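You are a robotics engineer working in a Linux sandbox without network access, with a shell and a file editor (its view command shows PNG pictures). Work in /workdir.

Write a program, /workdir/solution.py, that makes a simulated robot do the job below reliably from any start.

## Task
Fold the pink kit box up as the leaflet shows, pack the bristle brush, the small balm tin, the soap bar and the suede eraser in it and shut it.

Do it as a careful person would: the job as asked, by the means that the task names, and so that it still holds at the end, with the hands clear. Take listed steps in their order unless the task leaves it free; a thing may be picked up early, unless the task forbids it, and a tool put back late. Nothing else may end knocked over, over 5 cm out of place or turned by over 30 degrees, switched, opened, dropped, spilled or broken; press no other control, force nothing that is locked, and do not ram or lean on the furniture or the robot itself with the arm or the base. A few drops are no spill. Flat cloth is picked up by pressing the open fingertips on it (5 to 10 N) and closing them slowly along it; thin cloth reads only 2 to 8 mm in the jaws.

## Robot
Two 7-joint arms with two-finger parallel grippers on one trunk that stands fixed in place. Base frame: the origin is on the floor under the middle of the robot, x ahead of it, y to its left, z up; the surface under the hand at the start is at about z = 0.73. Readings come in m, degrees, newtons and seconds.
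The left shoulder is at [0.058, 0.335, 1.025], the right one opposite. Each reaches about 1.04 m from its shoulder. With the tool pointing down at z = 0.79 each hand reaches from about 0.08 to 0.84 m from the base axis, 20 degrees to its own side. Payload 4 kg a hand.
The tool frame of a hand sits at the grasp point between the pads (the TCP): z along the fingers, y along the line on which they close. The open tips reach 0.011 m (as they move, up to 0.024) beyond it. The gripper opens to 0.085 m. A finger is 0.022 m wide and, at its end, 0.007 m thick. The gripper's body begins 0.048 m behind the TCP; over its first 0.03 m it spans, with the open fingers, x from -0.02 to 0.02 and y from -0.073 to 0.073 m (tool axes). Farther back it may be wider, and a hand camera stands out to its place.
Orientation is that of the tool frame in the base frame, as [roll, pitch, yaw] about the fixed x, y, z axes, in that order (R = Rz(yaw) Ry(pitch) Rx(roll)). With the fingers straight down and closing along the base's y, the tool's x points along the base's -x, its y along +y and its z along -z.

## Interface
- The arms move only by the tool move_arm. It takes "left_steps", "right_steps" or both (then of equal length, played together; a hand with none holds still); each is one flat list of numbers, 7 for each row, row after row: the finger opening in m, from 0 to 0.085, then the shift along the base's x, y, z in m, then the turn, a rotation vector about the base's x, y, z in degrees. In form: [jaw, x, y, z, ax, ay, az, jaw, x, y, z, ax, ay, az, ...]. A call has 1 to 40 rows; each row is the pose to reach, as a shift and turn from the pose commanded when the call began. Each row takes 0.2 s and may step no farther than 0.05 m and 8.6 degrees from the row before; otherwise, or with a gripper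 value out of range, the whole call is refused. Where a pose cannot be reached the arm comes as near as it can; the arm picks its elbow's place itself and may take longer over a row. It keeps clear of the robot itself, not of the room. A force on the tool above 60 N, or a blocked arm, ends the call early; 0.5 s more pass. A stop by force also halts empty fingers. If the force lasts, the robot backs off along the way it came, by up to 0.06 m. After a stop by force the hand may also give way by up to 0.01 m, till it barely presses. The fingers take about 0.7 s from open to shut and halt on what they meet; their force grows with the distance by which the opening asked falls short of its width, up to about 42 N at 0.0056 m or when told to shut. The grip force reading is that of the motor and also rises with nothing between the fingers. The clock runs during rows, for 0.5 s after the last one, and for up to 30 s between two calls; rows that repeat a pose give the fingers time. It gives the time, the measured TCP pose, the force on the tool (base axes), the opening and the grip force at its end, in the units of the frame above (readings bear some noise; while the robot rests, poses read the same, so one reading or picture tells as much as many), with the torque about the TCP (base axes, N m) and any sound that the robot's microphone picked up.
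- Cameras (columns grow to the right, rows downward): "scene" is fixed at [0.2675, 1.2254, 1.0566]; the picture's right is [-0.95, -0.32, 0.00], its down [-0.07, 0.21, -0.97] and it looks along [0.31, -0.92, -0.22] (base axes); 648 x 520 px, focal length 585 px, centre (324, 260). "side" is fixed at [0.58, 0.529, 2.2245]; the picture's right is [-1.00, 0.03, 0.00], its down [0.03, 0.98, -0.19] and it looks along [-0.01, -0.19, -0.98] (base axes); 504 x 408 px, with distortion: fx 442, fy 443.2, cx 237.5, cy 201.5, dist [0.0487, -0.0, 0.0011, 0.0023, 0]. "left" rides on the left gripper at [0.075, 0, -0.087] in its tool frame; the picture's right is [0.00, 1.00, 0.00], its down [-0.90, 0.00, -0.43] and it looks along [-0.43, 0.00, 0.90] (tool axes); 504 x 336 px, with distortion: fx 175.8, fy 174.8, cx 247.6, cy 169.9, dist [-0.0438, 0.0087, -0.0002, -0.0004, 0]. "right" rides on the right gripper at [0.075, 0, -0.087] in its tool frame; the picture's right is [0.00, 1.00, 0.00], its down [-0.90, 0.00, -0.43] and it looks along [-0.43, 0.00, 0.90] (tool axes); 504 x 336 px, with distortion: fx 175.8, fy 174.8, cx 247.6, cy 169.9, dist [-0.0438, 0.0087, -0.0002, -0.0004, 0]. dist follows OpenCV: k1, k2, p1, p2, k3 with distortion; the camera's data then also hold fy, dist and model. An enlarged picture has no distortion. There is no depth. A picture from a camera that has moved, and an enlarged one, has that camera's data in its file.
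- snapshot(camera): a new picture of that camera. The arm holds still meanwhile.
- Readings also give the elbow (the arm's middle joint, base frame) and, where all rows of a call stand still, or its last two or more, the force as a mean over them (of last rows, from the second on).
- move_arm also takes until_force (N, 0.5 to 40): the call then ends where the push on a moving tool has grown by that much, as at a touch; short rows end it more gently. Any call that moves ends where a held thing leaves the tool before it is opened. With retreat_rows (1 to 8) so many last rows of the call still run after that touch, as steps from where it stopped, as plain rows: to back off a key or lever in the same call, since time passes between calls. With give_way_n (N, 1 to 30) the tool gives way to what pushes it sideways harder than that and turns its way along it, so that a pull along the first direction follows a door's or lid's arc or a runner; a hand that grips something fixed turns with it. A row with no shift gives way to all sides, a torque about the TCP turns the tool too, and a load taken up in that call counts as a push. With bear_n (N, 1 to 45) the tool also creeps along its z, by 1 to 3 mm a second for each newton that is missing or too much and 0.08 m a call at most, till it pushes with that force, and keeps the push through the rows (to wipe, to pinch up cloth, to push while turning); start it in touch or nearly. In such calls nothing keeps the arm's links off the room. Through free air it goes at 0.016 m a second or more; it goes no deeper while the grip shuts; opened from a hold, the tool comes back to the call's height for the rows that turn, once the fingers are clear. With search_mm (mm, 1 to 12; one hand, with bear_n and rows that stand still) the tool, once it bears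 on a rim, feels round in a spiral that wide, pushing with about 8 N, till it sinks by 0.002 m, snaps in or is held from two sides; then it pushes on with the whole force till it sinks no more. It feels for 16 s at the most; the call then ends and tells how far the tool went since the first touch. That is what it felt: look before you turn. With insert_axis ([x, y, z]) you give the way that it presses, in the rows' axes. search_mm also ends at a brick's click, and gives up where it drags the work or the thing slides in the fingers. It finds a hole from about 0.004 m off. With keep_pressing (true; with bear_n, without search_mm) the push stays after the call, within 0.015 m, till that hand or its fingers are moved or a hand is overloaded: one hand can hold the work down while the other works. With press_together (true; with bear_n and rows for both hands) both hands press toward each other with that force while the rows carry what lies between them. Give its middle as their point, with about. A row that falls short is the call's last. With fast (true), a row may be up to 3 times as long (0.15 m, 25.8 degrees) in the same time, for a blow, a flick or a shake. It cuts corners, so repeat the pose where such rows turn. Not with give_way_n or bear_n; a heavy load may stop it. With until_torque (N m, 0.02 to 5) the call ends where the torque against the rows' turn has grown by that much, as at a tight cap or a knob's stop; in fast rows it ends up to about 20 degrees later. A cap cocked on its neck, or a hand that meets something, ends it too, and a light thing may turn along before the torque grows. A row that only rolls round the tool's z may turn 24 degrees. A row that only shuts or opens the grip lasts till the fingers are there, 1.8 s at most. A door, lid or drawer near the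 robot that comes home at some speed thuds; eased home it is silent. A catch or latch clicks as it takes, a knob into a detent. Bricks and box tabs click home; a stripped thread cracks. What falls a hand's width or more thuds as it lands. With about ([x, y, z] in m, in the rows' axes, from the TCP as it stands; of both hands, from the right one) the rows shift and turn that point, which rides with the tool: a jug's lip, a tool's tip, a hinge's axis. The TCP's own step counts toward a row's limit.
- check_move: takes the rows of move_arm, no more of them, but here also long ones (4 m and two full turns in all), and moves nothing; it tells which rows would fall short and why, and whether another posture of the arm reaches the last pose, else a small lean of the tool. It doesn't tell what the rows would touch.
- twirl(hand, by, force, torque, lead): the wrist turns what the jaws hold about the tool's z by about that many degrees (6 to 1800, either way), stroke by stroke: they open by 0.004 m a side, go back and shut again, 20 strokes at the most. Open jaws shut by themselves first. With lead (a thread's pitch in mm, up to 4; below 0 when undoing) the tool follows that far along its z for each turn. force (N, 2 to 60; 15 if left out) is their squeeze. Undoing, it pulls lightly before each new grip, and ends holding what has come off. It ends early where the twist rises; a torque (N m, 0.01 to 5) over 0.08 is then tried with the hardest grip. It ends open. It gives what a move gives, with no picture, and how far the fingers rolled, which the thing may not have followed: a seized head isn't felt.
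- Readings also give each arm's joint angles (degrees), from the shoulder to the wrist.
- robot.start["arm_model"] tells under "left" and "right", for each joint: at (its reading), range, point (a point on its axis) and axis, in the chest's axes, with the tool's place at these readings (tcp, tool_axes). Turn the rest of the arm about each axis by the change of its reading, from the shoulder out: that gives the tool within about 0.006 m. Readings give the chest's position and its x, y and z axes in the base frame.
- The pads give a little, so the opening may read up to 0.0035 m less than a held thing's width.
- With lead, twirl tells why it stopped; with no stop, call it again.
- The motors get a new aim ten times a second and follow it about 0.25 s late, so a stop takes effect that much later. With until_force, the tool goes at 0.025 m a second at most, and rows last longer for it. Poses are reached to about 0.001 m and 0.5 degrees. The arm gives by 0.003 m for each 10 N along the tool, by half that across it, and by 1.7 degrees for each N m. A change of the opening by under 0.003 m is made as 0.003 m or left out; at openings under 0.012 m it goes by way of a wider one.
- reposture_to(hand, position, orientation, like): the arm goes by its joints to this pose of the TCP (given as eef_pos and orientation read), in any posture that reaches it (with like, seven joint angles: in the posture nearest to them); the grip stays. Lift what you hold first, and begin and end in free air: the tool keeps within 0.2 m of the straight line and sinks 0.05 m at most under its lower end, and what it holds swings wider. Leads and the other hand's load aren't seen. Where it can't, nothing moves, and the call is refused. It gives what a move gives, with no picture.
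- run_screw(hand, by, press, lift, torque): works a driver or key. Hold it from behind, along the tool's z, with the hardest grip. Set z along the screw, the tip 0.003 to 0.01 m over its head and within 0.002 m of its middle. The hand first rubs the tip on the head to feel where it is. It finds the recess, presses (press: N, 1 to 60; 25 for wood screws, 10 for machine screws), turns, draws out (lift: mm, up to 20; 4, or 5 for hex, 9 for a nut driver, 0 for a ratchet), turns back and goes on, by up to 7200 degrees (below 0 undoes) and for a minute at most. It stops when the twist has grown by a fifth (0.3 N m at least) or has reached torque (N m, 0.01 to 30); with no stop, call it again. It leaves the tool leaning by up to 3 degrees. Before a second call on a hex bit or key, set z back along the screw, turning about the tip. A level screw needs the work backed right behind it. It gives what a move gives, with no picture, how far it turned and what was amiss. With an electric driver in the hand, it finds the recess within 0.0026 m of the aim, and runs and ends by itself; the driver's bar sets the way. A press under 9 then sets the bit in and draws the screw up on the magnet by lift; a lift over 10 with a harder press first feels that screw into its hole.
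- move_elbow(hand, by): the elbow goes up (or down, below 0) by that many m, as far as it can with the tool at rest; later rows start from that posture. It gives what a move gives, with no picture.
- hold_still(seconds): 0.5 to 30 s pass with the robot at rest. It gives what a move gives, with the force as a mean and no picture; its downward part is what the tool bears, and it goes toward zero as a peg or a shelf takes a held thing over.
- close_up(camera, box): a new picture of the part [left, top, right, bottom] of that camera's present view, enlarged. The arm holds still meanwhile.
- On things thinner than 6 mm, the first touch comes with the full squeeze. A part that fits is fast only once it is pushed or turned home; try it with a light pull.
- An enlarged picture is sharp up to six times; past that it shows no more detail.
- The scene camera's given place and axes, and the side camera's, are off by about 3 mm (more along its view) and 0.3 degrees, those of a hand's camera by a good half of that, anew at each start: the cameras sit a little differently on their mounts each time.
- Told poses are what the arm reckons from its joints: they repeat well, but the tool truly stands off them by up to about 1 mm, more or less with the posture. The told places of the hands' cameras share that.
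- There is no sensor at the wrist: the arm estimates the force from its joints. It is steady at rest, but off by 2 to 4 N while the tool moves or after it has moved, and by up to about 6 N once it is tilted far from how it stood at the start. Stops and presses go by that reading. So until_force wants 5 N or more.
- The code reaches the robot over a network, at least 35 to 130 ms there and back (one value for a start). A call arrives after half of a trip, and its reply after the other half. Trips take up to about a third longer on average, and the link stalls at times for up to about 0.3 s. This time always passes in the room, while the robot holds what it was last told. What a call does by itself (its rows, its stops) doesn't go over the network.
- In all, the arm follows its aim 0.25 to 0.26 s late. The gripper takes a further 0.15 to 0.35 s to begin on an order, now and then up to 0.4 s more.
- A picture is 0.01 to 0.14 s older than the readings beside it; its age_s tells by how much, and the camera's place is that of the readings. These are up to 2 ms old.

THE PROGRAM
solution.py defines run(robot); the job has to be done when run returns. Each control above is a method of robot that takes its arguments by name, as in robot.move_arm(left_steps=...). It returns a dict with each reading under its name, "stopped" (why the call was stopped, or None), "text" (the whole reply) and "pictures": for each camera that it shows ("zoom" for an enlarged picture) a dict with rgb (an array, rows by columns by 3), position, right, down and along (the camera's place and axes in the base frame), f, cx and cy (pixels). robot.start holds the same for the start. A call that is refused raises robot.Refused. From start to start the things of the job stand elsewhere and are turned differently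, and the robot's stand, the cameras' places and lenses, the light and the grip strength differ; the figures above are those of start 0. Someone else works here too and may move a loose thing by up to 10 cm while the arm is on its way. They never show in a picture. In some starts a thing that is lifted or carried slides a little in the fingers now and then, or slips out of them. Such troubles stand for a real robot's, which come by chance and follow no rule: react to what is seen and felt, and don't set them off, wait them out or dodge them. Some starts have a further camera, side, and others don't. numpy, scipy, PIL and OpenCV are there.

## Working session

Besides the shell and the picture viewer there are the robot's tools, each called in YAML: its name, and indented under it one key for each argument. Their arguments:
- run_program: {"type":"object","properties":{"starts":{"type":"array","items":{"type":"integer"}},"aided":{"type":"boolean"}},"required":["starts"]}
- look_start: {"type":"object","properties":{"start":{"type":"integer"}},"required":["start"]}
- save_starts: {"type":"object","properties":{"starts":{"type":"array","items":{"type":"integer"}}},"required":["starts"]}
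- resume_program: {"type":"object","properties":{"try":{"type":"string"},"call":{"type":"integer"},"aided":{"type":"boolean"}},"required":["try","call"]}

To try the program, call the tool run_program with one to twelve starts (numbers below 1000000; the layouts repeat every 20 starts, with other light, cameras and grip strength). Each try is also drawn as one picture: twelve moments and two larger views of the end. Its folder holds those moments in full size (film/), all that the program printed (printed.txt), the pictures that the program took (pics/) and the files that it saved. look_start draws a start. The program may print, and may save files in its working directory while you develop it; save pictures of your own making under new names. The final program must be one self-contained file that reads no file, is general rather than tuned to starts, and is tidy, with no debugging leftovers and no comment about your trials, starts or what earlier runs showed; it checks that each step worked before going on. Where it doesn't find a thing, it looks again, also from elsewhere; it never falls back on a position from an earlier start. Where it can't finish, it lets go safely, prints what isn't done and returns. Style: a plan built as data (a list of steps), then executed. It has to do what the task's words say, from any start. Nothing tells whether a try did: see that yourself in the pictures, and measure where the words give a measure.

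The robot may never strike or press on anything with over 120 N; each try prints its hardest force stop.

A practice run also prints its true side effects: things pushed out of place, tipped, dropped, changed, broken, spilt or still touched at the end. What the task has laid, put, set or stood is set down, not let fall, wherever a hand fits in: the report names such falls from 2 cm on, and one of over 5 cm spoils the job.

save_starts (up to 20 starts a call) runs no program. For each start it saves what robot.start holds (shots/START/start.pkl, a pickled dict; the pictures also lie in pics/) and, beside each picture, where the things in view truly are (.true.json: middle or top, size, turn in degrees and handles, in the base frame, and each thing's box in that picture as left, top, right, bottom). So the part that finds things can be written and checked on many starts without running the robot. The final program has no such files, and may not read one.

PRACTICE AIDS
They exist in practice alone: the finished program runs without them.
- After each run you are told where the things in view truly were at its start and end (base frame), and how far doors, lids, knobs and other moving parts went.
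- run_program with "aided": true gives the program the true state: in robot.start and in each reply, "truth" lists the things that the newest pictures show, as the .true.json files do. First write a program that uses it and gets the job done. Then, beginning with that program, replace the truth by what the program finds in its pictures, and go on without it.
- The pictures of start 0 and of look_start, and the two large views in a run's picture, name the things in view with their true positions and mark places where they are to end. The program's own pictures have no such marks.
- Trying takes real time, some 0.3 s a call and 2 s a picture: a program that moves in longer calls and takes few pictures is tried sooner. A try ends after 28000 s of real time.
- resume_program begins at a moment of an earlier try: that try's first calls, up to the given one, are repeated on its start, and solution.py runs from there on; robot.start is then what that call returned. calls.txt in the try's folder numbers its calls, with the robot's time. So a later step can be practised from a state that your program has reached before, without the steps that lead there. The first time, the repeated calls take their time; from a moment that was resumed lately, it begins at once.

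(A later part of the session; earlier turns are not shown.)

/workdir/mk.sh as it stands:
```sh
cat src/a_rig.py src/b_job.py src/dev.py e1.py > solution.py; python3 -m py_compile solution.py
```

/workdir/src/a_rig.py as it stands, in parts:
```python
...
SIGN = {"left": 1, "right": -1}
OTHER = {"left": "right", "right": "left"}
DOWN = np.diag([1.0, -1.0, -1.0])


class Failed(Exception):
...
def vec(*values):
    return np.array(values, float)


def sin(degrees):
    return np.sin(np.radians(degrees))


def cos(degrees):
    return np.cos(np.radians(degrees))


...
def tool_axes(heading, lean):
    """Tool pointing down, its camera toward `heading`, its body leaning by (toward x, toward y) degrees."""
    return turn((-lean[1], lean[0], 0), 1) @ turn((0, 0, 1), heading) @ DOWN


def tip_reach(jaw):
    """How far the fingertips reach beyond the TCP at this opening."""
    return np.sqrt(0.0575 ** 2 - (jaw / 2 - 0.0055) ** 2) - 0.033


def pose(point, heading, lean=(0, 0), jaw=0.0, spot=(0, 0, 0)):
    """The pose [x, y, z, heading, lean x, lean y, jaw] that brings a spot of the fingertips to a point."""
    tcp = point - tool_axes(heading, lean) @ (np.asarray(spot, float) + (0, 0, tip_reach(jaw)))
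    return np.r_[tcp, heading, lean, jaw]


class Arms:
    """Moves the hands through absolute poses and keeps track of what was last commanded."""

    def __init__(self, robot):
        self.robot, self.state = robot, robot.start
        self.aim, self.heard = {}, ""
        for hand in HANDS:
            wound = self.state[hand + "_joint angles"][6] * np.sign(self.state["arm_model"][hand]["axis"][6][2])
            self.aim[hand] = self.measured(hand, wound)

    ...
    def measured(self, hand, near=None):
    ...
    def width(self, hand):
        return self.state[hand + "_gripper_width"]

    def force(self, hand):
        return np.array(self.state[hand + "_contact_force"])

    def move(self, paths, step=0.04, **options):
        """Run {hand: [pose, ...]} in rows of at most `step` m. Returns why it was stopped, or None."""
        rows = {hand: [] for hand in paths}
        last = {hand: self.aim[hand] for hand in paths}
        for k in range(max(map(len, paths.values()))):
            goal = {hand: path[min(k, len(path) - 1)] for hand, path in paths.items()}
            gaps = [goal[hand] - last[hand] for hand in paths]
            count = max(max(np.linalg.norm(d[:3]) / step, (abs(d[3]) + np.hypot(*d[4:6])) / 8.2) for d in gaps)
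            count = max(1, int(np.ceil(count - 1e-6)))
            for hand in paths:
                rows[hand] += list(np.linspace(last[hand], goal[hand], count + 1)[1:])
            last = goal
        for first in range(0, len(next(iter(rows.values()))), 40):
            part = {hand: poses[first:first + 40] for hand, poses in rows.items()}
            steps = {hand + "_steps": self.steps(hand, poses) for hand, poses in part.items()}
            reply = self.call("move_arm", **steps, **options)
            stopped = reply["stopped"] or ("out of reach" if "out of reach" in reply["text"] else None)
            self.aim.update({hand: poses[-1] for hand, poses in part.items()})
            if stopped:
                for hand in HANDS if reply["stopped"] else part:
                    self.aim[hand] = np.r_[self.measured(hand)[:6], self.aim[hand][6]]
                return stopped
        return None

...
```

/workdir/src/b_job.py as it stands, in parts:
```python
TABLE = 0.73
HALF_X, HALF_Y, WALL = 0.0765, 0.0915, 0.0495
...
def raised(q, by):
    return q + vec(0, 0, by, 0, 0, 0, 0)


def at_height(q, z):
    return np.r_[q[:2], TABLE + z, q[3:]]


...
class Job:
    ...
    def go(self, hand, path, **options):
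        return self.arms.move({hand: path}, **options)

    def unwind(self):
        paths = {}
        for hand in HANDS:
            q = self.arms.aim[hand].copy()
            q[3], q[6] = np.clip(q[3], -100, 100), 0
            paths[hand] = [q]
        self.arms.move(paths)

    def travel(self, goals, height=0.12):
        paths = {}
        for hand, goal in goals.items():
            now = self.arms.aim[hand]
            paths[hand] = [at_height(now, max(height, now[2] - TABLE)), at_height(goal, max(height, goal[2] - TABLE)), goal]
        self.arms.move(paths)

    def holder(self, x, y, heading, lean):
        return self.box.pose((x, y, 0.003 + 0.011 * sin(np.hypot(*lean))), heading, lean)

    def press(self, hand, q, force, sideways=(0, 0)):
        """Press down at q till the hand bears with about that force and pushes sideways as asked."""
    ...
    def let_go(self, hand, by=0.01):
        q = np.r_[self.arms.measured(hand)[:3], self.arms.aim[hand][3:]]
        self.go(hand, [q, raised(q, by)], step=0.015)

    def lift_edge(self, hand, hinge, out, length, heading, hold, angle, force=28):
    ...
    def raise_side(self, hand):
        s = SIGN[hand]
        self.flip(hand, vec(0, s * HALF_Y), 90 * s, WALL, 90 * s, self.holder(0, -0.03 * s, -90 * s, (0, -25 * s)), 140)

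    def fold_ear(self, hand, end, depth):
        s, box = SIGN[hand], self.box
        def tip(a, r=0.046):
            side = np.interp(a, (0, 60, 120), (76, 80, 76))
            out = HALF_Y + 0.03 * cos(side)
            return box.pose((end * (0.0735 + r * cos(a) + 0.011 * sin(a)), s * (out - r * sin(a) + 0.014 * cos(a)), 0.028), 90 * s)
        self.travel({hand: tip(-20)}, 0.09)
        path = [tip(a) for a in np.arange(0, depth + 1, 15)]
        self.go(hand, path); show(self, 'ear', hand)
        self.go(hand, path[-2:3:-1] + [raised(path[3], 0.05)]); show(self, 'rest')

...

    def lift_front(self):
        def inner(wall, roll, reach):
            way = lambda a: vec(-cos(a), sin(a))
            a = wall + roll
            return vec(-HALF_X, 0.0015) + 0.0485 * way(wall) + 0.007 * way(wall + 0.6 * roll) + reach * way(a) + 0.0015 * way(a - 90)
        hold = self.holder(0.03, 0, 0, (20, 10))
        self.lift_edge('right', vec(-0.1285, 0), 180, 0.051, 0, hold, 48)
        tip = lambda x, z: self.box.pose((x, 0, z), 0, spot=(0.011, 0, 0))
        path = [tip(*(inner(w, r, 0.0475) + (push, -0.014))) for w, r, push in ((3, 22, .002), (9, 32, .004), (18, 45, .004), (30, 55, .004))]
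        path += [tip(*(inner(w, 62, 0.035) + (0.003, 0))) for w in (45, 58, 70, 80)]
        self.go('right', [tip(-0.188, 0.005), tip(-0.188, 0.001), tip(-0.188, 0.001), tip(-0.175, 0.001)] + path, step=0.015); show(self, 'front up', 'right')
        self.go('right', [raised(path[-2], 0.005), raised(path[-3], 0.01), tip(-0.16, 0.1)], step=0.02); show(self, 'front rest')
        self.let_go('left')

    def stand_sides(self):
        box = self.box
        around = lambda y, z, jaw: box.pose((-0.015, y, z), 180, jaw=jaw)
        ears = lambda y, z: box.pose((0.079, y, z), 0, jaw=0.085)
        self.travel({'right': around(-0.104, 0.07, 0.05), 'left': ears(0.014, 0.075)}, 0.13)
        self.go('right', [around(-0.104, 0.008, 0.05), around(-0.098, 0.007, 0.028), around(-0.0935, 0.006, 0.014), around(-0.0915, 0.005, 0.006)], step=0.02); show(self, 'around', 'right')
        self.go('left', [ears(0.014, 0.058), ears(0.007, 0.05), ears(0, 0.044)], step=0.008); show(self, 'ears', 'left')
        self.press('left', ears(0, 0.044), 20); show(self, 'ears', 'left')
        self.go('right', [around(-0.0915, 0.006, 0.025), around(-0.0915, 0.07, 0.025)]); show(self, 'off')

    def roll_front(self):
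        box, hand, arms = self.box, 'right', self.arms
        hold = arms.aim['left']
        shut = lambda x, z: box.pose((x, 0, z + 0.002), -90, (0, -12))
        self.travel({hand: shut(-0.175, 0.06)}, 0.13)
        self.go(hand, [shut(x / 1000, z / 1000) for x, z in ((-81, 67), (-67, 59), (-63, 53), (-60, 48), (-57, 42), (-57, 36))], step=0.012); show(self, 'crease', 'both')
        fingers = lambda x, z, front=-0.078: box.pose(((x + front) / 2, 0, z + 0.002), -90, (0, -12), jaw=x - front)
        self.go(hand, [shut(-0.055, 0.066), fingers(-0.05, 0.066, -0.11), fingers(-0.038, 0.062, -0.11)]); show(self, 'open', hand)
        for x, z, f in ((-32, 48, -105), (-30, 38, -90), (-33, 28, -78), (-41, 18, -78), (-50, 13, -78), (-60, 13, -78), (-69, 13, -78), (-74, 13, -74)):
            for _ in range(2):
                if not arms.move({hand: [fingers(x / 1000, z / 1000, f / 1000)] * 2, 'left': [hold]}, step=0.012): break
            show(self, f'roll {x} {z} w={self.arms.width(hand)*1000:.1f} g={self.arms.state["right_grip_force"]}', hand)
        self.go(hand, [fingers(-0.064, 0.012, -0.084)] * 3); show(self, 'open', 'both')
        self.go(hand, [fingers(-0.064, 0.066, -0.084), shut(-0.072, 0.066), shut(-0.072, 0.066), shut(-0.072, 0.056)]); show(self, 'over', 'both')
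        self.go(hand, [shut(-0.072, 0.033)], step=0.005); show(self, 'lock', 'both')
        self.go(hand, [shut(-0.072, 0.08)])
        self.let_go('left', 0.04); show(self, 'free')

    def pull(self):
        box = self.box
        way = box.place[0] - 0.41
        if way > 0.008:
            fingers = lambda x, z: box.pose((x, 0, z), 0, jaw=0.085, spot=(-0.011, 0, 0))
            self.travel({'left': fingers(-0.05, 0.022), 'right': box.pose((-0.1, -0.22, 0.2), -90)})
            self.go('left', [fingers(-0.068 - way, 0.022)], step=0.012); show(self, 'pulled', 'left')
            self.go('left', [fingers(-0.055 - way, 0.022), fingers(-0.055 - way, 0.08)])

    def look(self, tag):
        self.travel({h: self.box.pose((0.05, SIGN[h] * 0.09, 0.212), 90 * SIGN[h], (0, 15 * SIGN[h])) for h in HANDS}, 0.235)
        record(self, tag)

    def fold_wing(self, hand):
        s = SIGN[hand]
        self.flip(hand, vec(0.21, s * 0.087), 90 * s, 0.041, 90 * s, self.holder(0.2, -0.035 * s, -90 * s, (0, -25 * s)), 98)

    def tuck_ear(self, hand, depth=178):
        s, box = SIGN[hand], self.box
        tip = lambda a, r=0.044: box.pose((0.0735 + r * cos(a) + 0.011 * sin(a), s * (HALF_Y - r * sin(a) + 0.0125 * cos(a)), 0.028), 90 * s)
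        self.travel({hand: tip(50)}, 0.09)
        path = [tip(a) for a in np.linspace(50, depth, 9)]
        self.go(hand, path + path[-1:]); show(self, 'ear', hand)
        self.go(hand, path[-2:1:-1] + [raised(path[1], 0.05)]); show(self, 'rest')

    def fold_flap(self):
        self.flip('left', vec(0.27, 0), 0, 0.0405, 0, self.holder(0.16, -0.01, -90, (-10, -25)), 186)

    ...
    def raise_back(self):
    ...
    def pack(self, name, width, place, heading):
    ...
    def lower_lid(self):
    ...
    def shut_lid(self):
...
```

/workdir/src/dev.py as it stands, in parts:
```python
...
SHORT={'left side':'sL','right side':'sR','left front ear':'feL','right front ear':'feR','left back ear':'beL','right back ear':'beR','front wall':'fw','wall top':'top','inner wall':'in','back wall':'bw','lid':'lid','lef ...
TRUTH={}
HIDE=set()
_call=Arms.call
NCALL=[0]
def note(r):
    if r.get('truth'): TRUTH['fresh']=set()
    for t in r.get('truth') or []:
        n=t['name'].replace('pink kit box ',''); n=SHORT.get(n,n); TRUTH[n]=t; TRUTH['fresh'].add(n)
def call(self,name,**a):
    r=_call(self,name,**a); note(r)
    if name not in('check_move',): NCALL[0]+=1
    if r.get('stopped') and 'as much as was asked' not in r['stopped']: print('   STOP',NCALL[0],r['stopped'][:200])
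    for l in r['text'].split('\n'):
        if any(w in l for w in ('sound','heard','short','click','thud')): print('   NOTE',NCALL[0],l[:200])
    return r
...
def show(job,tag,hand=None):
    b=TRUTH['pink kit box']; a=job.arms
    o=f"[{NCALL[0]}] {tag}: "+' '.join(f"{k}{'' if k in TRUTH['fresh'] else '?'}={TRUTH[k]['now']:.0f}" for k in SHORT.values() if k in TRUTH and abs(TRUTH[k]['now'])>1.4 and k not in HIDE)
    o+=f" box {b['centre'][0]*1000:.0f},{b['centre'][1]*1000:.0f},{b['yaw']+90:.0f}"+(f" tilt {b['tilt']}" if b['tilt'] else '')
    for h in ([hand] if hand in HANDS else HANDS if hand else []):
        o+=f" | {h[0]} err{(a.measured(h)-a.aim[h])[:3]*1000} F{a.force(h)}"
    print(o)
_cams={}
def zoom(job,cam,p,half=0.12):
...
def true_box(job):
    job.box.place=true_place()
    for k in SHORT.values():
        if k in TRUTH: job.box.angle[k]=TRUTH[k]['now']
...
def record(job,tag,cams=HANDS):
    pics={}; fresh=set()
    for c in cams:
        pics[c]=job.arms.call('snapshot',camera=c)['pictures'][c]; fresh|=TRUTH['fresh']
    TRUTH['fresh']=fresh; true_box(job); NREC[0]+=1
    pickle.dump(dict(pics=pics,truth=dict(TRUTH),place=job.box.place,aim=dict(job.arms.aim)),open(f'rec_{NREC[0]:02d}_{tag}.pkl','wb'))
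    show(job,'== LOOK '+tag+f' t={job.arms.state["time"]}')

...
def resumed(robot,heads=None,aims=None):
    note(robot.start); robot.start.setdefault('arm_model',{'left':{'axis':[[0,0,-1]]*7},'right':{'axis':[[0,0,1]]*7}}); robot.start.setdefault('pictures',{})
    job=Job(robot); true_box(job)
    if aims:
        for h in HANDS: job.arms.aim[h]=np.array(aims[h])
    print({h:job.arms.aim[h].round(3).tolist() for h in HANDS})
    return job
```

```bash
cd /workdir && python3 - <<'E'
import pickle,numpy as np
np.set_printoptions(precision=3,suppress=True)
s=pickle.load(open('shots/9/start.pkl','rb'))
m=s['arm_model']['right']
for k,v in m.items(): print(k,np.array(v).tolist())
print([k for k in s if k not in('pictures','arm_model')])
P=np.array(m['point']); print(np.linalg.norm(np.diff(P,axis=0),axis=1), np.linalg.norm(P[5]-m['tcp']), np.linalg.norm(P[3]-P[1]), np.linalg.norm(P[5]-P[3]))
E
```

```text
at [2.87, 21.47, -36.96, 82.63, 12.84, 80.18, 139.85]
range [[-175.0, 175.0], [-126.0, 126.0], [-175.0, 175.0], [2.0, 145.0], [-175.0, 175.0], [-117.0, 117.0], [-175.0, 175.0]]
point [[0.06, -0.33, -0.1284], [0.0603, -0.3354, 0.0], [0.1375, -0.3379, 0.1958], [0.2106, -0.3291, 0.393], [0.3638, -0.1919, 0.3588], [0.4435, -0.1245, 0.3407], [0.4433, -0.1242, 0.1733]]
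axis [[0.0, 0.0, 1.0], [-0.0501, 0.9987, 0.0], [-0.3655, -0.0183, -0.9306], [-0.5989, 0.77, 0.22], [-0.7536, -0.6348, 0.1706], [-0.6441, 0.7649, 0.0011], [0.0008, -0.0008, 1.0]]
slides [False, False, False, False, False, False, False]
tcp [0.4432, -0.1241, 0.0312]
tool_axes [[-1.0, 0.0009, 0.0008], [0.0009, 1.0, 0.0008], [-0.0008, 0.0008, -1.0]]
['stopped', 'text', 'time', 'left_eef_pos', 'left_orientation', 'left_contact_force', 'left_ft_torque', 'left_gripper_width', 'left_grip_force', 'left_joint angles', 'left_elbow', 'right_eef_pos', 'right_orientation', 'right_contact_force', 'right_ft_torque', 'right_gripper_width', 'right_grip_force', 'right_joint angles', 'right_elbow', 'chest position', 'chest axes']
[0.129 0.21  0.21  0.208 0.106 0.167] 0.3095004038769578 0.4208072955641335 0.31438648189767954
```

```bash
cd /workdir && python3 - <<'E'
s=open('src/a_rig.py').read()
s=s.replace('''DOWN = np.diag([1.0, -1.0, -1.0])
''','''DOWN = np.diag([1.0, -1.0, -1.0])
SHOULDER, ARM, WRIST = (0.058, 0.335, 1.025), 0.722, 0.31
''')
s=s.replace('''class Arms:
''','''def within_reach(hand, q):
    """The pose, leaned about the fingertips toward the shoulder as far as the arm needs to get there."""
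    shoulder = vec(*SHOULDER) * (1, SIGN[hand], 1)
    tip = q[:3] + tool_axes(q[3], q[4:6])[:, 2] * tip_reach(q[6])
    for _ in range(3):
        way = shoulder - q[:3] + WRIST * tool_axes(q[3], q[4:6])[:, 2]
        lack = np.linalg.norm(way) - ARM
        if lack > 0:
            q = pose(tip, q[3], q[4:6] + np.degrees(lack / WRIST) * way[:2] / np.linalg.norm(way[:2]), q[6])
    return q


class Arms:
''')
s=s.replace("goal = {hand: path[min(k, len(path) - 1)] for hand, path in paths.items()}","goal = {hand: within_reach(hand, path[min(k, len(path) - 1)]) for hand, path in paths.items()}")
open('src/a_rig.py','w').write(s)

s=open('src/b_job.py').read()
s=s.replace("(0, -25 * s)), 140)","(0, -25 * s)), 186)")
a=s.index('    def fold_ear'); b=s.index('    def lift_front')
s=s[:a]+'''    def fold_ears(self, hand):
        s, box = SIGN[hand], self.box
        self.hold(OTHER[hand], self.holder(0, -0.03 * s, -90 * s, (0, -25 * s)), 20, {hand: box.pose((-0.115, s * 0.13, 0.08), 90 * s)})
        for end in (-1, 1):
            tip = lambda a, r=0.044: box.pose((end * (0.0735 + r * cos(a) + 0.009 * sin(a)), s * (HALF_Y - r * sin(a) + 0.0125 * cos(a)), 0.028), 90 * s)
            self.travel({hand: tip(-30)}, 0.09)
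            path = [tip(a) for a in np.arange(-10, 191, 20)]
            self.go(hand, path + path[-1:]); show(self, 'ear', hand)
            self.go(hand, path[-2:2:-1] + [raised(path[3], 0.05)]); show(self, 'rest')
        tip = lambda y: box.pose((0, s * y, 0.028), 90 * s, spot=(-0.011, 0, 0))
        self.travel({hand: tip(0.125)}, 0.09)
        self.go(hand, [tip(0.086), tip(0.086), tip(0.11)], step=0.015); show(self, 'nudge')
        self.let_go(OTHER[hand])

    def hold(self, hand, q, force, others={}, height=0.12):
        self.travel({hand: raised(q, 0.008), **others}, height)
        self.press(hand, q, force)

'''+s[b:]
s=s.replace("""        hold = self.holder(0.03, 0, 0, (20, 10))
        self.lift_edge('right', vec(-0.1285""","""        hold = self.holder(0.03, -0.02, -90, (0, -25))
        self.lift_edge('left', vec(-0.1285""")
s=s.replace("""        self.go('right', [tip(-0.188, 0.005), tip(-0.188, 0.001), tip(-0.188, 0.001), tip(-0.175, 0.001)] + path, step=0.015); show(self, 'front up', 'right')
        self.go('right', [raised(path[-2], 0.005), raised(path[-3], 0.01), tip(-0.16, 0.1)], step=0.02); show(self, 'front rest')
        self.let_go('left')
""","""        path += [tip(-0.078, 0.03)] * 2
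        self.go('left', [tip(-0.188, 0.005), tip(-0.188, 0.001), tip(-0.188, 0.001), tip(-0.175, 0.001)] + path[:-2], step=0.015); show(self, 'front up', 'left')
        self.go('left', path[-2:], step=0.015); show(self, 'front up', 'left')
        self.go('left', [tip(-0.13, 0.04), tip(-0.16, 0.1)], step=0.02); show(self, 'front rest')
        self.let_go('right')
""")
a=s.index('    def stand_sides'); b=s.index('    def pull')
s=s[:a]+'''    def roll_front(self):
        box, hand, arms = self.box, 'left', self.arms
        shut = lambda x, z: box.pose((x, 0, z), 90)
        self.hold('right', self.holder(0.03, -0.02, -90, (0, -25)), 28, {hand: shut(-0.175, 0.06)}, 0.13)
        hold = arms.aim['right']
        self.go(hand, [shut(x / 1000, z / 1000) for x, z in ((-81, 67), (-67, 59), (-63, 53), (-60, 48), (-57, 42), (-57, 36))], step=0.012); show(self, 'crease', 'both')
        fingers = lambda x, z, front=-0.078: box.pose(((x + front) / 2, 0, z), 90, jaw=x - front)
        self.go(hand, [shut(-0.055, 0.064), fingers(-0.05, 0.064, -0.11), fingers(-0.05, 0.064, -0.11), fingers(-0.041, 0.06, -0.11)]); show(self, 'open', hand)
        for x, z, f in ((-39, 45, -105), (-38, 42, -78), (-38, 34, -78), (-43, 25, -78), (-52, 17, -78), (-61, 14, -78), (-69, 13, -78), (-74, 13, -74)):
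            for _ in range(2):
                if not arms.move({hand: [fingers(x / 1000, z / 1000, f / 1000)] * 2, 'right': [hold]}, step=0.012): break
            show(self, f'roll {x} {z} w={self.arms.width(hand)*1000:.1f} g={self.arms.state["left_grip_force"]}', hand)
        jam = arms.width(hand) > 0.014
        self.go(hand, [fingers(-0.064, 0.012, -0.084)] * 3 if not jam else [fingers(-0.02, 0.03, -0.105)] * 4); show(self, 'open', 'both')
        if not jam:
            self.go(hand, [fingers(-0.064, 0.066, -0.084), shut(-0.072, 0.066), shut(-0.072, 0.066), shut(-0.072, 0.056)]); show(self, 'over', 'both')
            self.go(hand, [shut(-0.072, 0.033)], step=0.005); show(self, 'lock', 'both')
        self.go(hand, [at_height(arms.aim[hand], 0.14)])
        self.let_go('right', 0.04); show(self, 'free')

'''+s[b:]
open('src/b_job.py','w').write(s)

s=open('src/dev.py').read()
s=s.replace("TRUTH={}\n","TRUTH={}\nLOG=open('log.txt','w')\ndef log(*a): print(*a,file=LOG,flush=True)\n",1)
s=s.replace("print('   STOP'","log('   STOP'").replace("print('   NOTE',NCALL[0],l[:200])","log('   NOTE',NCALL[0],l.replace('approached as far as the arm can','')[:160])").replace("    print(o)\n","    log(o)\n")
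s=s.replace('''f" | {h[0]} err{(a.measured(h)-a.aim[h])[:3]*1000} F{a.force(h)}"''','''f" |{h[0]} e"+','.join(f"{v:.0f}" for v in (a.measured(h)-a.aim[h])[:3]*1000)+' F'+','.join(f"{v:.0f}" for v in a.force(h))''')
s=s.replace("    print({h:job","    log({h:job")
open('src/dev.py','w').write(s)
E
cat > e1.py <<'E'
def run(robot):
    note(robot.start)
    job=Job(robot); true_box(job); job.unwind()
    pickle.dump(robot.start,open('rec_00_start.pkl','wb'))
    job.look('flat')
    for h in ('right','left'):
        job.raise_side(h); job.let_go(OTHER[h]); job.look('side_'+h)
        job.fold_ears(h); job.look('ears_'+h)
    HIDE.update('beL beR'.split())
    job.lift_front(); job.look('front')
    job.roll_front(); HIDE.clear(); job.look('locked')
    if TRUTH['in']['now']<85 or TRUTH['top']['now']<80: return
    HIDE.update('feL feR fw top in sL sR'.split())
    job.pull(); job.look('pulled')
    for h in ('right','left'):
        job.fold_wing(h); job.let_go(OTHER[h]); job.look('wing_'+h)
    job.fold_flap(); job.let_go('right'); job.look('flap')
    job.raise_back(); job.look('back')
    HIDE.update('beL beR'.split())
    if TRUTH['bw']['now']<28: return
    job.travel({'left':job.box.pose((0.05,0.25,0.25),90),'right':pose(vec(TRUTH['soap bar']['centre'][0]+0.0,TRUTH['soap bar']['centre'][1]+0.05,TABLE+0.16),-90)},0.235); record(job,'goods',('right',))
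    for n,w,p,h in (('bristle brush',.028,(.03,.038),-90),('small balm tin',.05,(-.022,.038),0),('soap bar',.04,(.026,-.04),-90),('suede eraser',.028,(-.027,-.04),-90)):
        job.pack(n,w,p,h)
    job.look('packed')
    job.lower_lid(); job.look('lowered')
    job.shut_lid(); job.look('shut')
E
bash mk.sh
```

```text
(no output)
```

run_program:
  starts: [9,14]
  aided: true

```text
start 9: the program ran to its end; ended at 171 s after 112 calls; force stops 0; side effects: none; picture: runs/037_start9/film.png
truly, at the start (base frame, m): pink kit box middle [0.561, 0.262, 0.731], turned -92.0 degrees; bristle brush middle [0.605, -0.06, 0.749], turned -90.0 degrees; pink kit box inside top [0.563, 0.262, 0.733], turned -92.0 degrees; small balm tin middle [0.53, 0.005, 0.748], turned -90.0 degrees; soap bar middle [0.525, -0.088, 0.748], turned -86.0 degrees; suede eraser middle [0.452, -0.03, 0.747], turned -95.0 degrees; pink kit box left side middle [0.565, 0.378, 0.731], turned to 0.0 degrees (shut 90.0, open 0.0); pink kit box left front ear middle [0.463, 0.382, 0.731], turned to -0.0 degrees (shut 90.0, open 0.0); pink kit box front wall middle [0.46, 0.266, 0.731], turned to -0.0 degrees (shut 90.0, open 0.0); pink kit box wall top middle [0.432, 0.267, 0.731], turned to -0.0 degrees (shut 90.0, open 0.0); pink kit box inner wall middle [0.405, 0.268, 0.731], turned to 0.0 degrees (shut 90.0, open 0.0); pink kit box left back ear middle [0.666, 0.375, 0.731], turned to 0.0 degrees (shut 90.0, open 0.0); pink kit box back wall middle [0.663, 0.259, 0.731], turned to -0.0 degrees (shut 90.0, open 0.0); pink kit box right side middle [0.557, 0.146, 0.731], turned to 0.0 degrees (shut 90.0, open 0.0); pink kit box right front ear middle [0.455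, 0.15, 0.731], turned to -0.0 degrees (shut 90.0, open 0.0); goods board middle [0.53, -0.04, 0.734], turned -90.0 degrees
truly, at the end (base frame, m): pink kit box middle [0.6, 0.269, 0.732], turned -97.0 degrees; bristle brush middle [0.605, -0.06, 0.749], turned -90.0 degrees; pink kit box inside top [0.602, 0.269, 0.733], turned -97.0 degrees; small balm tin middle [0.53, 0.005, 0.748], turned -90.0 degrees; soap bar middle [0.525, -0.088, 0.748], turned -86.0 degrees; suede eraser middle [0.452, -0.03, 0.747], turned -95.0 degrees; pink kit box right side middle [0.589, 0.176, 0.756], turned to 83.2 degrees (shut 90.0, open 0.0); pink kit box left side middle [0.612, 0.363, 0.756], turned to 83.0 degrees (shut 90.0, open 0.0); pink kit box right back ear middle [0.688, 0.162, 0.756], turned to -2.5 degrees (shut 90.0, open 0.0); pink kit box left back ear middle [0.709, 0.367, 0.754], turned to -36.0 degrees (shut 90.0, open 0.0); pink kit box right front ear middle [0.487, 0.181, 0.755], turned to -13.5 degrees (shut 90.0, open 0.0); pink kit box back wall middle [0.701, 0.257, 0.732], turned to -0.0 degrees (shut 90.0, open 0.0); pink kit box left front ear middle [0.512, 0.382, 0.755], turned to -13.8 degrees (shut 90.0, open 0.0); pink kit box left lid wing middle [0.812, 0.349, 0.732], turned to 0.2 degrees (shut 90.0, open 0.0); pink kit box right lid wing middle [0.786, 0.14, 0.732], turned to 0.1 degrees (shut 90.0, open 0.0); pink kit box lid middle [0.796, 0.245, 0.732], turned to -0.0 degrees (shut 90.0, open 0.0)
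truly, parts that move: pink kit box left side turns from 90 (shut) to 0 (open) degrees: 0 at the start, 0 to 161.6 on the way, 83 at the end; pink kit box left front ear turns from 90 (shut) to 0 (open) degrees: -0 at the start, -78.4 to 1.3 on the way, -13.8 at the end; pink kit box front wall turns from 90 (shut) to 0 (open) degrees: -0 at the start, -0 to 0.9 on the way, 0.7 at the end; pink kit box wall top turns from 90 (shut) to 0 (open) degrees: -0 at the start, -0.1 to 1 on the way, 1 at the end; pink kit box inner wall turns from 90 (shut) to 0 (open) degrees: 0 at the start, 0 to 0.8 on the way, 0.8 at the end; pink kit box left back ear turns from 90 (shut) to 0 (open) degrees: 0 at the start, -78.3 to 0.4 on the way, -36 at the end; pink kit box back wall turns from 90 (shut) to 0 (open) degrees: -0 at the start, -0 to 0.2 on the way, -0 at the end; pink kit box right side turns from 90 (shut) to 0 (open) degrees: 0 at the start, 0 to 161.4 on the way, 83.2 at the end

start 14: the program ran to its end; ended at 172 s after 108 calls; force stops 1, the hardest at 86 N; side effects: none; picture: runs/037_start14/film.png
truly, at the start (base frame, m): pink kit box middle [0.458, 0.115, 0.731], turned -85.0 degrees; bristle brush middle [0.505, -0.21, 0.749], turned -90.0 degrees; pink kit box inside top [0.459, 0.116, 0.733], turned -85.0 degrees; small balm tin middle [0.43, -0.145, 0.748], turned -90.0 degrees; soap bar middle [0.425, -0.238, 0.748], turned -86.0 degrees; suede eraser middle [0.352, -0.18, 0.747], turned -95.0 degrees; pink kit box right side middle [0.467, 0.0, 0.731], turned to 0.0 degrees (shut 90.0, open 0.0); pink kit box right front ear middle [0.365, -0.009, 0.731], turned to -0.0 degrees (shut 90.0, open 0.0); pink kit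 box front wall middle [0.357, 0.107, 0.731], turned to -0.0 degrees (shut 90.0, open 0.0); pink kit box right back ear middle [0.568, 0.008, 0.731], turned to 0.0 degrees (shut 90.0, open 0.0); pink kit box back wall middle [0.559, 0.124, 0.731], turned to -0.0 degrees (shut 90.0, open 0.0); pink kit box wall top middle [0.329, 0.105, 0.731], turned to -0.0 degrees (shut 90.0, open 0.0); pink kit box inner wall middle [0.302, 0.102, 0.731], turned to 0.0 degrees (shut 90.0, open 0.0); pink kit box left side middle [0.448, 0.231, 0.731], turned to 0.0 degrees (shut 90.0, open 0.0); pink kit box left front ear middle [0.346, 0.223, 0.731], turned to -0.0 degrees (shut 90.0, open 0.0); pink kit box left back ear middle [0.548, 0.239, 0.731], turned to 0.0 degrees (shut 90.0, open 0.0)
truly, at the end (base frame, m): pink kit box middle [0.509, 0.054, 0.732], turned -89.0 degrees; bristle brush middle [0.505, -0.21, 0.749], turned -90.0 degrees; pink kit box inside top [0.511, 0.054, 0.733], turned -89.0 degrees; small balm tin middle [0.43, -0.145, 0.748], turned -90.0 degrees; soap bar middle [0.425, -0.238, 0.748], turned -86.0 degrees; suede eraser middle [0.352, -0.18, 0.747], turned -95.0 degrees; pink kit box left side middle [0.508, 0.149, 0.756], turned to 82.0 degrees (shut 90.0, open 0.0); pink kit box right side middle [0.51, -0.041, 0.756], turned to 81.4 degrees (shut 90.0, open 0.0); pink kit box left back ear middle [0.603, 0.167, 0.753], turned to -37.9 degrees (shut 90.0, open 0.0); pink kit box right back ear middle [0.606, -0.055, 0.753], turned to -34.7 degrees (shut 90.0, open 0.0); pink kit box back wall middle [0.61, 0.055, 0.732], turned to 0.0 degrees (shut 90.0, open 0.0); pink kit box left front ear middle [0.408, 0.161, 0.754], turned to -25.0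 degrees (shut 90.0, open 0.0); pink kit box right front ear middle [0.41, -0.053, 0.754], turned to -23.2 degrees (shut 90.0, open 0.0); pink kit box inner wall middle [0.383, 0.053, 0.781], turned to 62.9 degrees (shut 90.0, open 0.0); pink kit box right lid wing middle [0.71, -0.049, 0.732], turned to 0.0 degrees (shut 90.0, open 0.0); pink kit box left lid wing middle [0.708, 0.162, 0.732], turned to 0.0 degrees (shut 90.0, open 0.0)
truly, parts that move: pink kit box right side turns from 90 (shut) to 0 (open) degrees: 0 at the start, 0 to 161.8 on the way, 81.4 at the end; pink kit box right front ear turns from 90 (shut) to 0 (open) degrees: -0 at the start, -78.9 to -0 on the way, -23.2 at the end; pink kit box front wall turns from 90 (shut) to 0 (open) degrees: -0 at the start, -0 to 67.4 on the way, 26.5 at the end; pink kit box right back ear turns from 90 (shut) to 0 (open) degrees: 0 at the start, -78.9 to 0 on the way, -34.7 at the end; pink kit box back wall turns from 90 (shut) to 0 (open) degrees: -0 at the start, -1.3 to -0 on the way, 0 at the end; pink kit box wall top turns from 90 (shut) to 0 (open) degrees: -0 at the start, -0 to 15 on the way, 2 at the end; pink kit box inner wall turns from 90 (shut) to 0 (open) degrees: 0 at the start, 0 to 139.1 on the way, 62.9 at the end; pink kit box left side turns from 90 (shut) to 0 (open) degrees: 0 at the start, 0 to 162.2 on the way, 82 at the end
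```

```bash
cd /workdir && d=$(ls -d runs/*_start9 | tail -1); cut -c1-150 $d/log.txt
```

```text
[4] == LOOK flat t=8.7:  box 561,262,-2
[12] edge lag=20.1 shift=[-3.7 -0.4]:  box 563,265,-1 |l e8,8,22 F-0,10,37 |r e2,-20,1 F-7,-28,11
[13] up: sR=34 box 563,266,-1 |r e3,-18,1 F-5,-24,11
[14] flip: sR=12 box 563,266,-1 |r e1,-1,-1 F0,0,1
[16] over: sR=161 feR=-78 beR=-78 box 563,266,-1 |r e0,-3,16 F-11,-14,24
[17] rest: sR=83 feR=-38 beR=-38 box 563,266,-1 |r e-0,-1,-0 F-0,1,2
[21] == LOOK side_right t=33.6: sR=83 feR=-38 beR=-38 box 563,266,-1
[26] ear: sR=82 feR=-13 beR=-37 box 564,265,-1 |r e-1,2,1 F2,6,1
[27] rest: sR=82 feR=-13 beR=-37 box 564,265,-1
[29] ear: sR=76 feR=-13 beR=-2 box 557,268,-6 |r e-0,0,-0 F-0,1,0
[30] rest: sR=76 feR?=-13 beR=-2 box 557,268,-6
[32] nudge: sR=84 feR=-14 beR=-2 box 558,268,-6
[36] == LOOK ears_right t=58.6: sR=83 feR=-14 beR=-2 box 558,268,-6
[44] edge lag=21.2 shift=[1.2 0.1]: sR=83 feR=-14 beR=-2 box 559,270,-6 |l e2,21,2 F4,26,1 |r e9,2,32 F-3,-10,37
[45] up: sL=41 sR=83 feR=-14 beR=-2 box 559,270,-6 |l e1,15,7 F-1,20,11
[46] flip: sL=16 sR=83 feR=-14 beR=-2 box 560,270,-6 |l e1,-0,-0 F0,0,-0
[48] over: sL=162 sR=83 feL=-78 feR=-14 beL=-78 beR=-2 box 560,270,-6 |l e2,5,16 F-9,7,32
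[49] rest: sL=83 sR=83 feL=-38 feR=-14 beL=-38 beR=-2 box 560,270,-6 |l e1,-1,-0 F-0,-0,-0
[53] == LOOK side_left t=83.6: sL=83 sR=83 feL=-38 feR=-14 beL=-38 beR=-2 box 559,270,-6
[60] ear: sL=82 sR=83 feL=-14 feR=-14 beL=-37 beR=-2 box 562,271,-7 |l e0,-2,-1 F-2,-4,0
[61] rest: sL=82 sR=83 feL=-14 feR=-14 beL=-37 beR=-2 box 562,271,-7
[63] ear: sL=82 sR=83 feL=-14 feR=-14 beL=-36 beR=-2 box 562,271,-6 |l e0,-2,0 F-1,-5,2
[64] rest: sL=82 sR=83 feL?=-14 feR=-14 beL=-36 beR=-2 box 562,271,-6
[66] nudge: sL=84 sR=83 feL=-14 feR=-14 beL=-36 beR=-2 box 562,271,-6
[70] == LOOK ears_left t=110.1: sL=83 sR=83 feL=-14 feR=-14 beL=-36 beR=-2 box 562,271,-6
   STOP 75 stopped in row 1 (right hand): the arm was blocked; the commanded pose is now the measured one
[80] edge lag=3.9 shift=[-36.4   0.3]: sL=83 sR=83 feL=-14 feR=-14 box 597,268,-7 |l e-4,0,1 F-4,1,5 |r e0,-1,-0 F1,-1,4
[81] up: sL=83 sR=83 feL=-14 feR=-14 box 600,268,-7 |l e-1,0,0 F0,1,-0
[82] flip: sL=83 sR=83 feL=-14 feR=-14 box 600,268,-7 |l e-0,0,1 F1,-0,1
[83] front up: sL=83 sR=83 feL=-14 feR=-14 box 600,268,-7 |l e-1,-0,-0 F-0,1,0
[84] front up: sL=83 sR=83 feL=-14 feR=-14 box 600,268,-7 |l e-1,-0,-0 F1,0,0
[85] front rest: sL=83 sR=83 feL=-14 feR=-14 box 600,268,-7
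[89] == LOOK front t=140.7: sL=83 sR=83 feL=-14 feR=-14 box 599,268,-7
[95] crease: sL=83 sR=83 feL=-14 feR=-14 box 600,269,-7 |l e-1,0,0 F-1,0,0 |r e5,4,23 F-3,-2,24
[96] open: sL=83 sR=83 feL=-14 feR=-14 box 600,269,-7 |l e-1,-0,0 F0,-0,0
[97] roll -39 45 w=66.0 g=0.0: sL=83 sR=83 feL=-14 feR=-14 box 600,269,-7 |l e-0,0,0 F1,-1,1
[98] roll -38 42 w=40.0 g=0.0: sL=83 sR=83 feL=-14 feR=-14 box 600,269,-7 |l e-1,-0,0 F-0,0,-1
[99] roll -38 34 w=40.0 g=0.1: sL=83 sR=83 feL=-14 feR=-14 box 600,269,-7 |l e-1,0,0 F-0,1,2
[100] roll -43 25 w=35.2 g=0.0: sL=83 sR=83 feL=-14 feR=-14 box 600,269,-7 |l e-1,-0,0 F1,-0,2
[101] roll -52 17 w=26.0 g=0.0: sL=83 sR=83 feL=-14 feR=-14 box 600,269,-7 |l e-1,-0,0 F1,-1,0
[102] roll -61 14 w=17.3 g=0.0: sL=83 sR=83 feL=-14 feR=-14 box 600,269,-7 |l e-1,-0,0 F0,-1,0
[103] roll -69 13 w=8.0 g=0.0: sL=83 sR=83 feL=-14 feR=-14 box 600,269,-7 |l e-1,-0,0 F1,-0,0
[104] roll -74 13 w=0.0 g=30.3: sL=83 sR=83 feL=-14 feR=-14 box 600,269,-7 |l e-1,-0,0 F1,-1,0
[105] open: sL=83 sR=83 feL=-14 feR=-14 box 600,269,-7 |l e-1,0,0 F1,-0,1 |r e5,4,23 F-2,-1,23
[106] over: sL=83 sR=83 feL=-14 feR=-14 box 601,270,-7 |l e-1,0,0 F1,-0,1 |r e5,4,23 F-2,-1,24
[107] lock: sL=83 sR=83 feL=-14 feR=-14 box 601,270,-7 |l e-1,-0,0 F0,-0,0 |r e5,4,23 F-2,-1,23
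[109] free: sL=83 sR=83 feL=-14 feR=-14 box 600,269,-7
[112] == LOOK locked t=170.9: sL=83 sR=83 feL=-14 feR=-14 beL=-36 beR=-2 box 600,269,-7
```

```bash
cd /workdir && for r in 018 019 020 021 022; do d=$(ls -d runs/${r}_* | head -1); echo "== $d"; grep 'fw=' $d/printed.txt | tail -9 | cut -c1-170 | sed 's/ err/ e/g; s/  */ /g'; done; grep -h 'over\|rest' runs/037_start14/log.txt | head -2
```

```text
== runs/018_start19
== runs/019_start19
== runs/020_start19
== runs/021_start19
[56] roll 40 35: sL=69 sR=68 feL=68 feR=68 beL=68 beR=68 fw=23 top=33 in=22 box 436,159,0 | r e[-2.9 -0.5 -0.2] F[-4.3 0.6 0.6]
[57] roll 55 35: sL=69 sR=68 feL=68 feR=68 beL=68 beR=68 fw=40 top=36 in=21 box 436,159,0 | r e[-1.9 0.1 0.7] F[-4.8 -1. 1.7]
[58] roll 70 35: sL=66 sR=65 feL=73 feR=72 beL=68 beR=68 fw=56 top=35 in=20 box 436,159,0 | r e[-1. 0.2 1.4] F[-4. -0.5 1.8]
[59] roll 85 35: sL=64 sR=63 feL=81 feR=82 beL=68 beR=68 fw=72 top=35 in=20 box 436,159,0 | r e[-0.5 0. 1.1] F[-2.9 -0.3 2.5]
[60] roll 90 50: sL=64 sR=63 feL=95 feR=95 beL=68 beR=68 fw=84 top=35 in=19 box 436,159,0 | r e[-0. 0.2 2.7] F[-1.5 0.9 2.6]
[61] roll 90 70: sL=66 sR=66 feL=111 feR=112 beL=68 beR=68 fw=94 top=34 in=19 box 436,159,0 | r e[0.4 0.1 3.7] F[-0.1 0.7 5.1]
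[63] roll 90 90: sL=70 sR=70 feL=123 feR=123 beL=68 beR=68 fw=99 top=38 in=21 box 436,159,0 | r e[2.6 0.5 7.2] F[ 0.5 -1.4 11.2]
[64] roll 90 110: sL=72 sR=72 feL=128 feR=128 beL=68 beR=68 fw=99 top=40 in=26 box 436,159,0 | r e[ 5.8 0.5 15.2] F[ 1.5 -5.8 23.5]
[66] roll 90 130: sL=73 sR=73 feL=130 feR=131 beL=68 beR=68 fw=99 top=42 in=28 box 436,159,0 | r e[11.5 0.1 23.9] F[ 4.5 -8.8 34.3]
== runs/022_start19
[53] front up: sL=69 sR=68 feL=70 feR=67 beL=83 beR=80 fw=40 top=15 in=52 box 438,157,0 | r e[-2.8 0.2 1. ] F[-4.7 -0.8 3.7]
[54] front rest: sL=69 sR=68 feL=70 feR=67 beL=83 beR=80 fw=16 in=24 box 438,157,0
[57] around: sL=69 sR=85 feL?=70 feR=67 beL=83 beR=80 fw=15 in=23 box 437,159,0 | r e[-0.5 -0.4 0.3] F[-0.9 0.6 -0.4]
[58] ears: sL=84 sR=85 feL?=70 feR=67 beL=82 beR=80 fw=15 in=23 box 437,159,0 | l e[ 1. -0.3 2. ] F[0.5 0.2 5.5]
[16] over: sR=162 feR=-79 beR=-79 box 458,115,5 |r e0,-4,15 F-8,-13,29
[17] rest: sR=84 feR=-38 beR=-38 box 458,115,5 |r e-0,1,0 F-1,1,-1
```

```bash
cd /workdir && python3 - <<'E'
s=open('src/b_job.py').read()
s=s.replace("self.holder(0, -0.03 * s, -90 * s, (0, -25 * s)), 186)","self.holder(0, -0.03 * s, -90 * s, (0, -25 * s)), 141)")
a=s.index('    def fold_ears'); b=s.index('    def hold(')
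s=s[:a]+'''    def fold_ears(self, hand):
        s, box = SIGN[hand], self.box
        self.hold(OTHER[hand], self.holder(0, -0.03 * s, -90 * s, (0, -25 * s)), 18, {hand: box.pose((-0.115, s * 0.14, 0.08), 90 * s)})
        for end, depth in ((-1, 165), (1, 183)):
            def tip(a, r=0.045):
                out = HALF_Y + np.interp(a, (0, 60, 120), (0.0073, 0.0052, 0.0073))
                return box.pose((end * (0.0735 + r * cos(a) + 0.011 * sin(a)), s * (out - r * sin(a) + 0.014 * cos(a)), 0.027 + 0.012 * max(0, sin(a))), 90 * s)
            self.travel({hand: tip(-35)}, 0.09)
            path = [tip(a) for a in np.linspace(-15, depth, 12)]
            self.go(hand, path + path[-1:]); show(self, 'ear', hand)
            self.go(hand, path[-2:3:-1] + [tip(45), raised(tip(45), 0.05)]); show(self, 'rest')
        tip = lambda y: box.pose((0, s * y, 0.028), 90 * s, spot=(-0.011, 0, 0))
        self.travel({hand: tip(0.14)}, 0.09)
        self.go(hand, [tip(0.0935), tip(0.0935), tip(0.125)], step=0.015); show(self, 'nudge')
        self.let_go(OTHER[hand])

'''+s[b:]
s=s.replace("hold = self.holder(0.03, -0.02, -90, (0, -25))\n        self.lift_edge('left'","hold = self.holder(0.015, -0.02, -90, (0, -25))\n        self.lift_edge('left'")
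a=s.index('    def roll_front'); b=s.index('    def pull')
s=s[:a]+'''    def stand_sides(self):
        box = self.box
        around = lambda y, z, jaw: box.pose((-0.015, y, z), 180, jaw=jaw)
        ears = lambda y, z: box.pose((0.075, y, z), 0, jaw=0.085)
        self.travel({'right': around(-0.104, 0.07, 0.05), 'left': ears(0.014, 0.075)}, 0.13)
        self.go('right', [around(-0.104, 0.008, 0.05), around(-0.098, 0.007, 0.028), around(-0.0935, 0.006, 0.014), around(-0.0915, 0.005, 0.006)], step=0.02); show(self, 'around', 'right')
        self.go('left', [ears(0.014, 0.058), ears(0.007, 0.05), ears(0, 0.044)], step=0.008); show(self, 'ears', 'left')
        self.press('left', ears(0, 0.044), 20); show(self, 'ears', 'left')
        self.go('right', [around(-0.0915, 0.006, 0.025), around(-0.0915, 0.07, 0.025)]); show(self, 'off')

    def roll_front(self):
        box, hand, arms = self.box, 'right', self.arms
        shut = lambda x, z: box.pose((x, 0, z + 0.002), -90, (0, -12))
        self.travel({hand: shut(-0.175, 0.06)}, 0.13)
        hold = arms.aim['left']
        self.go(hand, [shut(x / 1000, z / 1000) for x, z in ((-81, 67), (-67, 59), (-63, 53), (-60, 48), (-57, 42), (-57, 36))], step=0.012); show(self, 'crease', 'both')
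        fingers = lambda x, z, front=-0.078: box.pose(((x + front) / 2, 0, z + 0.002), -90, (0, -12), jaw=x - front)
        self.go(hand, [shut(-0.055, 0.064), fingers(-0.05, 0.064, -0.11), fingers(-0.05, 0.064, -0.11), fingers(-0.041, 0.06, -0.11)]); show(self, 'open', hand)
        for x, z, f in ((-39, 45, -105), (-38, 42, -78), (-38, 34, -78), (-43, 25, -78), (-52, 17, -78), (-61, 14, -78), (-69, 13, -78), (-74, 13, -74)):
            for _ in range(2):
                if not arms.move({hand: [fingers(x / 1000, z / 1000, f / 1000)] * 2, 'left': [hold]}, step=0.012): break
            show(self, f'roll {x} {z} w={self.arms.width(hand)*1000:.1f} g={self.arms.state["right_grip_force"]}', hand)
        jam = arms.width(hand) > 0.014
        self.go(hand, [fingers(-0.064, 0.012, -0.084)] * 3 if not jam else [fingers(-0.02, 0.03, -0.105)] * 4); show(self, 'open', 'both')
        if not jam:
            self.go(hand, [fingers(-0.064, 0.066, -0.084), shut(-0.072, 0.066), shut(-0.072, 0.066), shut(-0.072, 0.056)]); show(self, 'over', 'both')
            self.go(hand, [shut(-0.072, 0.033)], step=0.005); show(self, 'lock', 'both')
        self.go(hand, [at_height(arms.aim[hand], 0.14)])
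        self.let_go('left', 0.04); show(self, 'free')

'''+s[b:]
open('src/b_job.py','w').write(s)
E
cat > e1.py <<'E'
def run(robot):
    note(robot.start)
    job=Job(robot); true_box(job); job.unwind()
    pickle.dump(robot.start,open('rec_00_start.pkl','wb'))
    job.look('flat')
    A=lambda k: TRUTH[k]['now']
    for h in ('right','left'):
        job.raise_side(h); job.let_go(OTHER[h]); job.look('side_'+h)
        job.fold_ears(h); job.look('ears_'+h)
    if min(map(A,'sL sR feL feR beL beR'.split()))<60: return
    HIDE.update('beL beR'.split())
    job.lift_front(); job.look('front'); HIDE.clear()
    if A('fw')<30: return
    job.stand_sides()
    if A('sR')<85: return
    HIDE.update('beL beR'.split())
    job.roll_front(); HIDE.clear(); job.look('locked')
    if TRUTH['in']['now']<85 or TRUTH['top']['now']<80: return
    HIDE.update('feL feR fw top in sL sR'.split())
    job.pull(); job.look('pulled')
    for h in ('right','left'):
        job.fold_wing(h); job.tuck_ear(h); job.let_go(OTHER[h]); job.look('wing_'+h)
    job.fold_flap(); job.let_go('right'); job.look('flap')
    job.raise_back(); job.look('back')
    HIDE.update('beL beR'.split())
    if TRUTH['bw']['now']<28: return
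    job.travel({'left':job.box.pose((0.05,0.25,0.25),90),'right':pose(vec(TRUTH['soap bar']['centre'][0]+0.0,TRUTH['soap bar']['centre'][1]+0.05,TABLE+0.16),-90)},0.235); record(job,'goods',('right',))
    for n,w,p,h in (('bristle brush',.028,(.03,.038),-90),('small balm tin',.05,(-.022,.038),0),('soap bar',.04,(.026,-.04),-90),('suede eraser',.028,(-.027,-.04),-90)):
        job.pack(n,w,p,h)
    job.look('packed')
    job.lower_lid(); job.look('lowered')
    job.shut_lid(); job.look('shut')
E
bash mk.sh
cat > lg.sh <<'E'
#!/bin/bash
# usage: lg.sh run start [grep pattern]
d=$(ls -d runs/*$1_start$2 | tail -1); echo "== $d"; grep -E "${3:-.}" $d/log.txt | cut -c1-${4:-150}
E
chmod +x lg.sh
```

```text
(no output)
```

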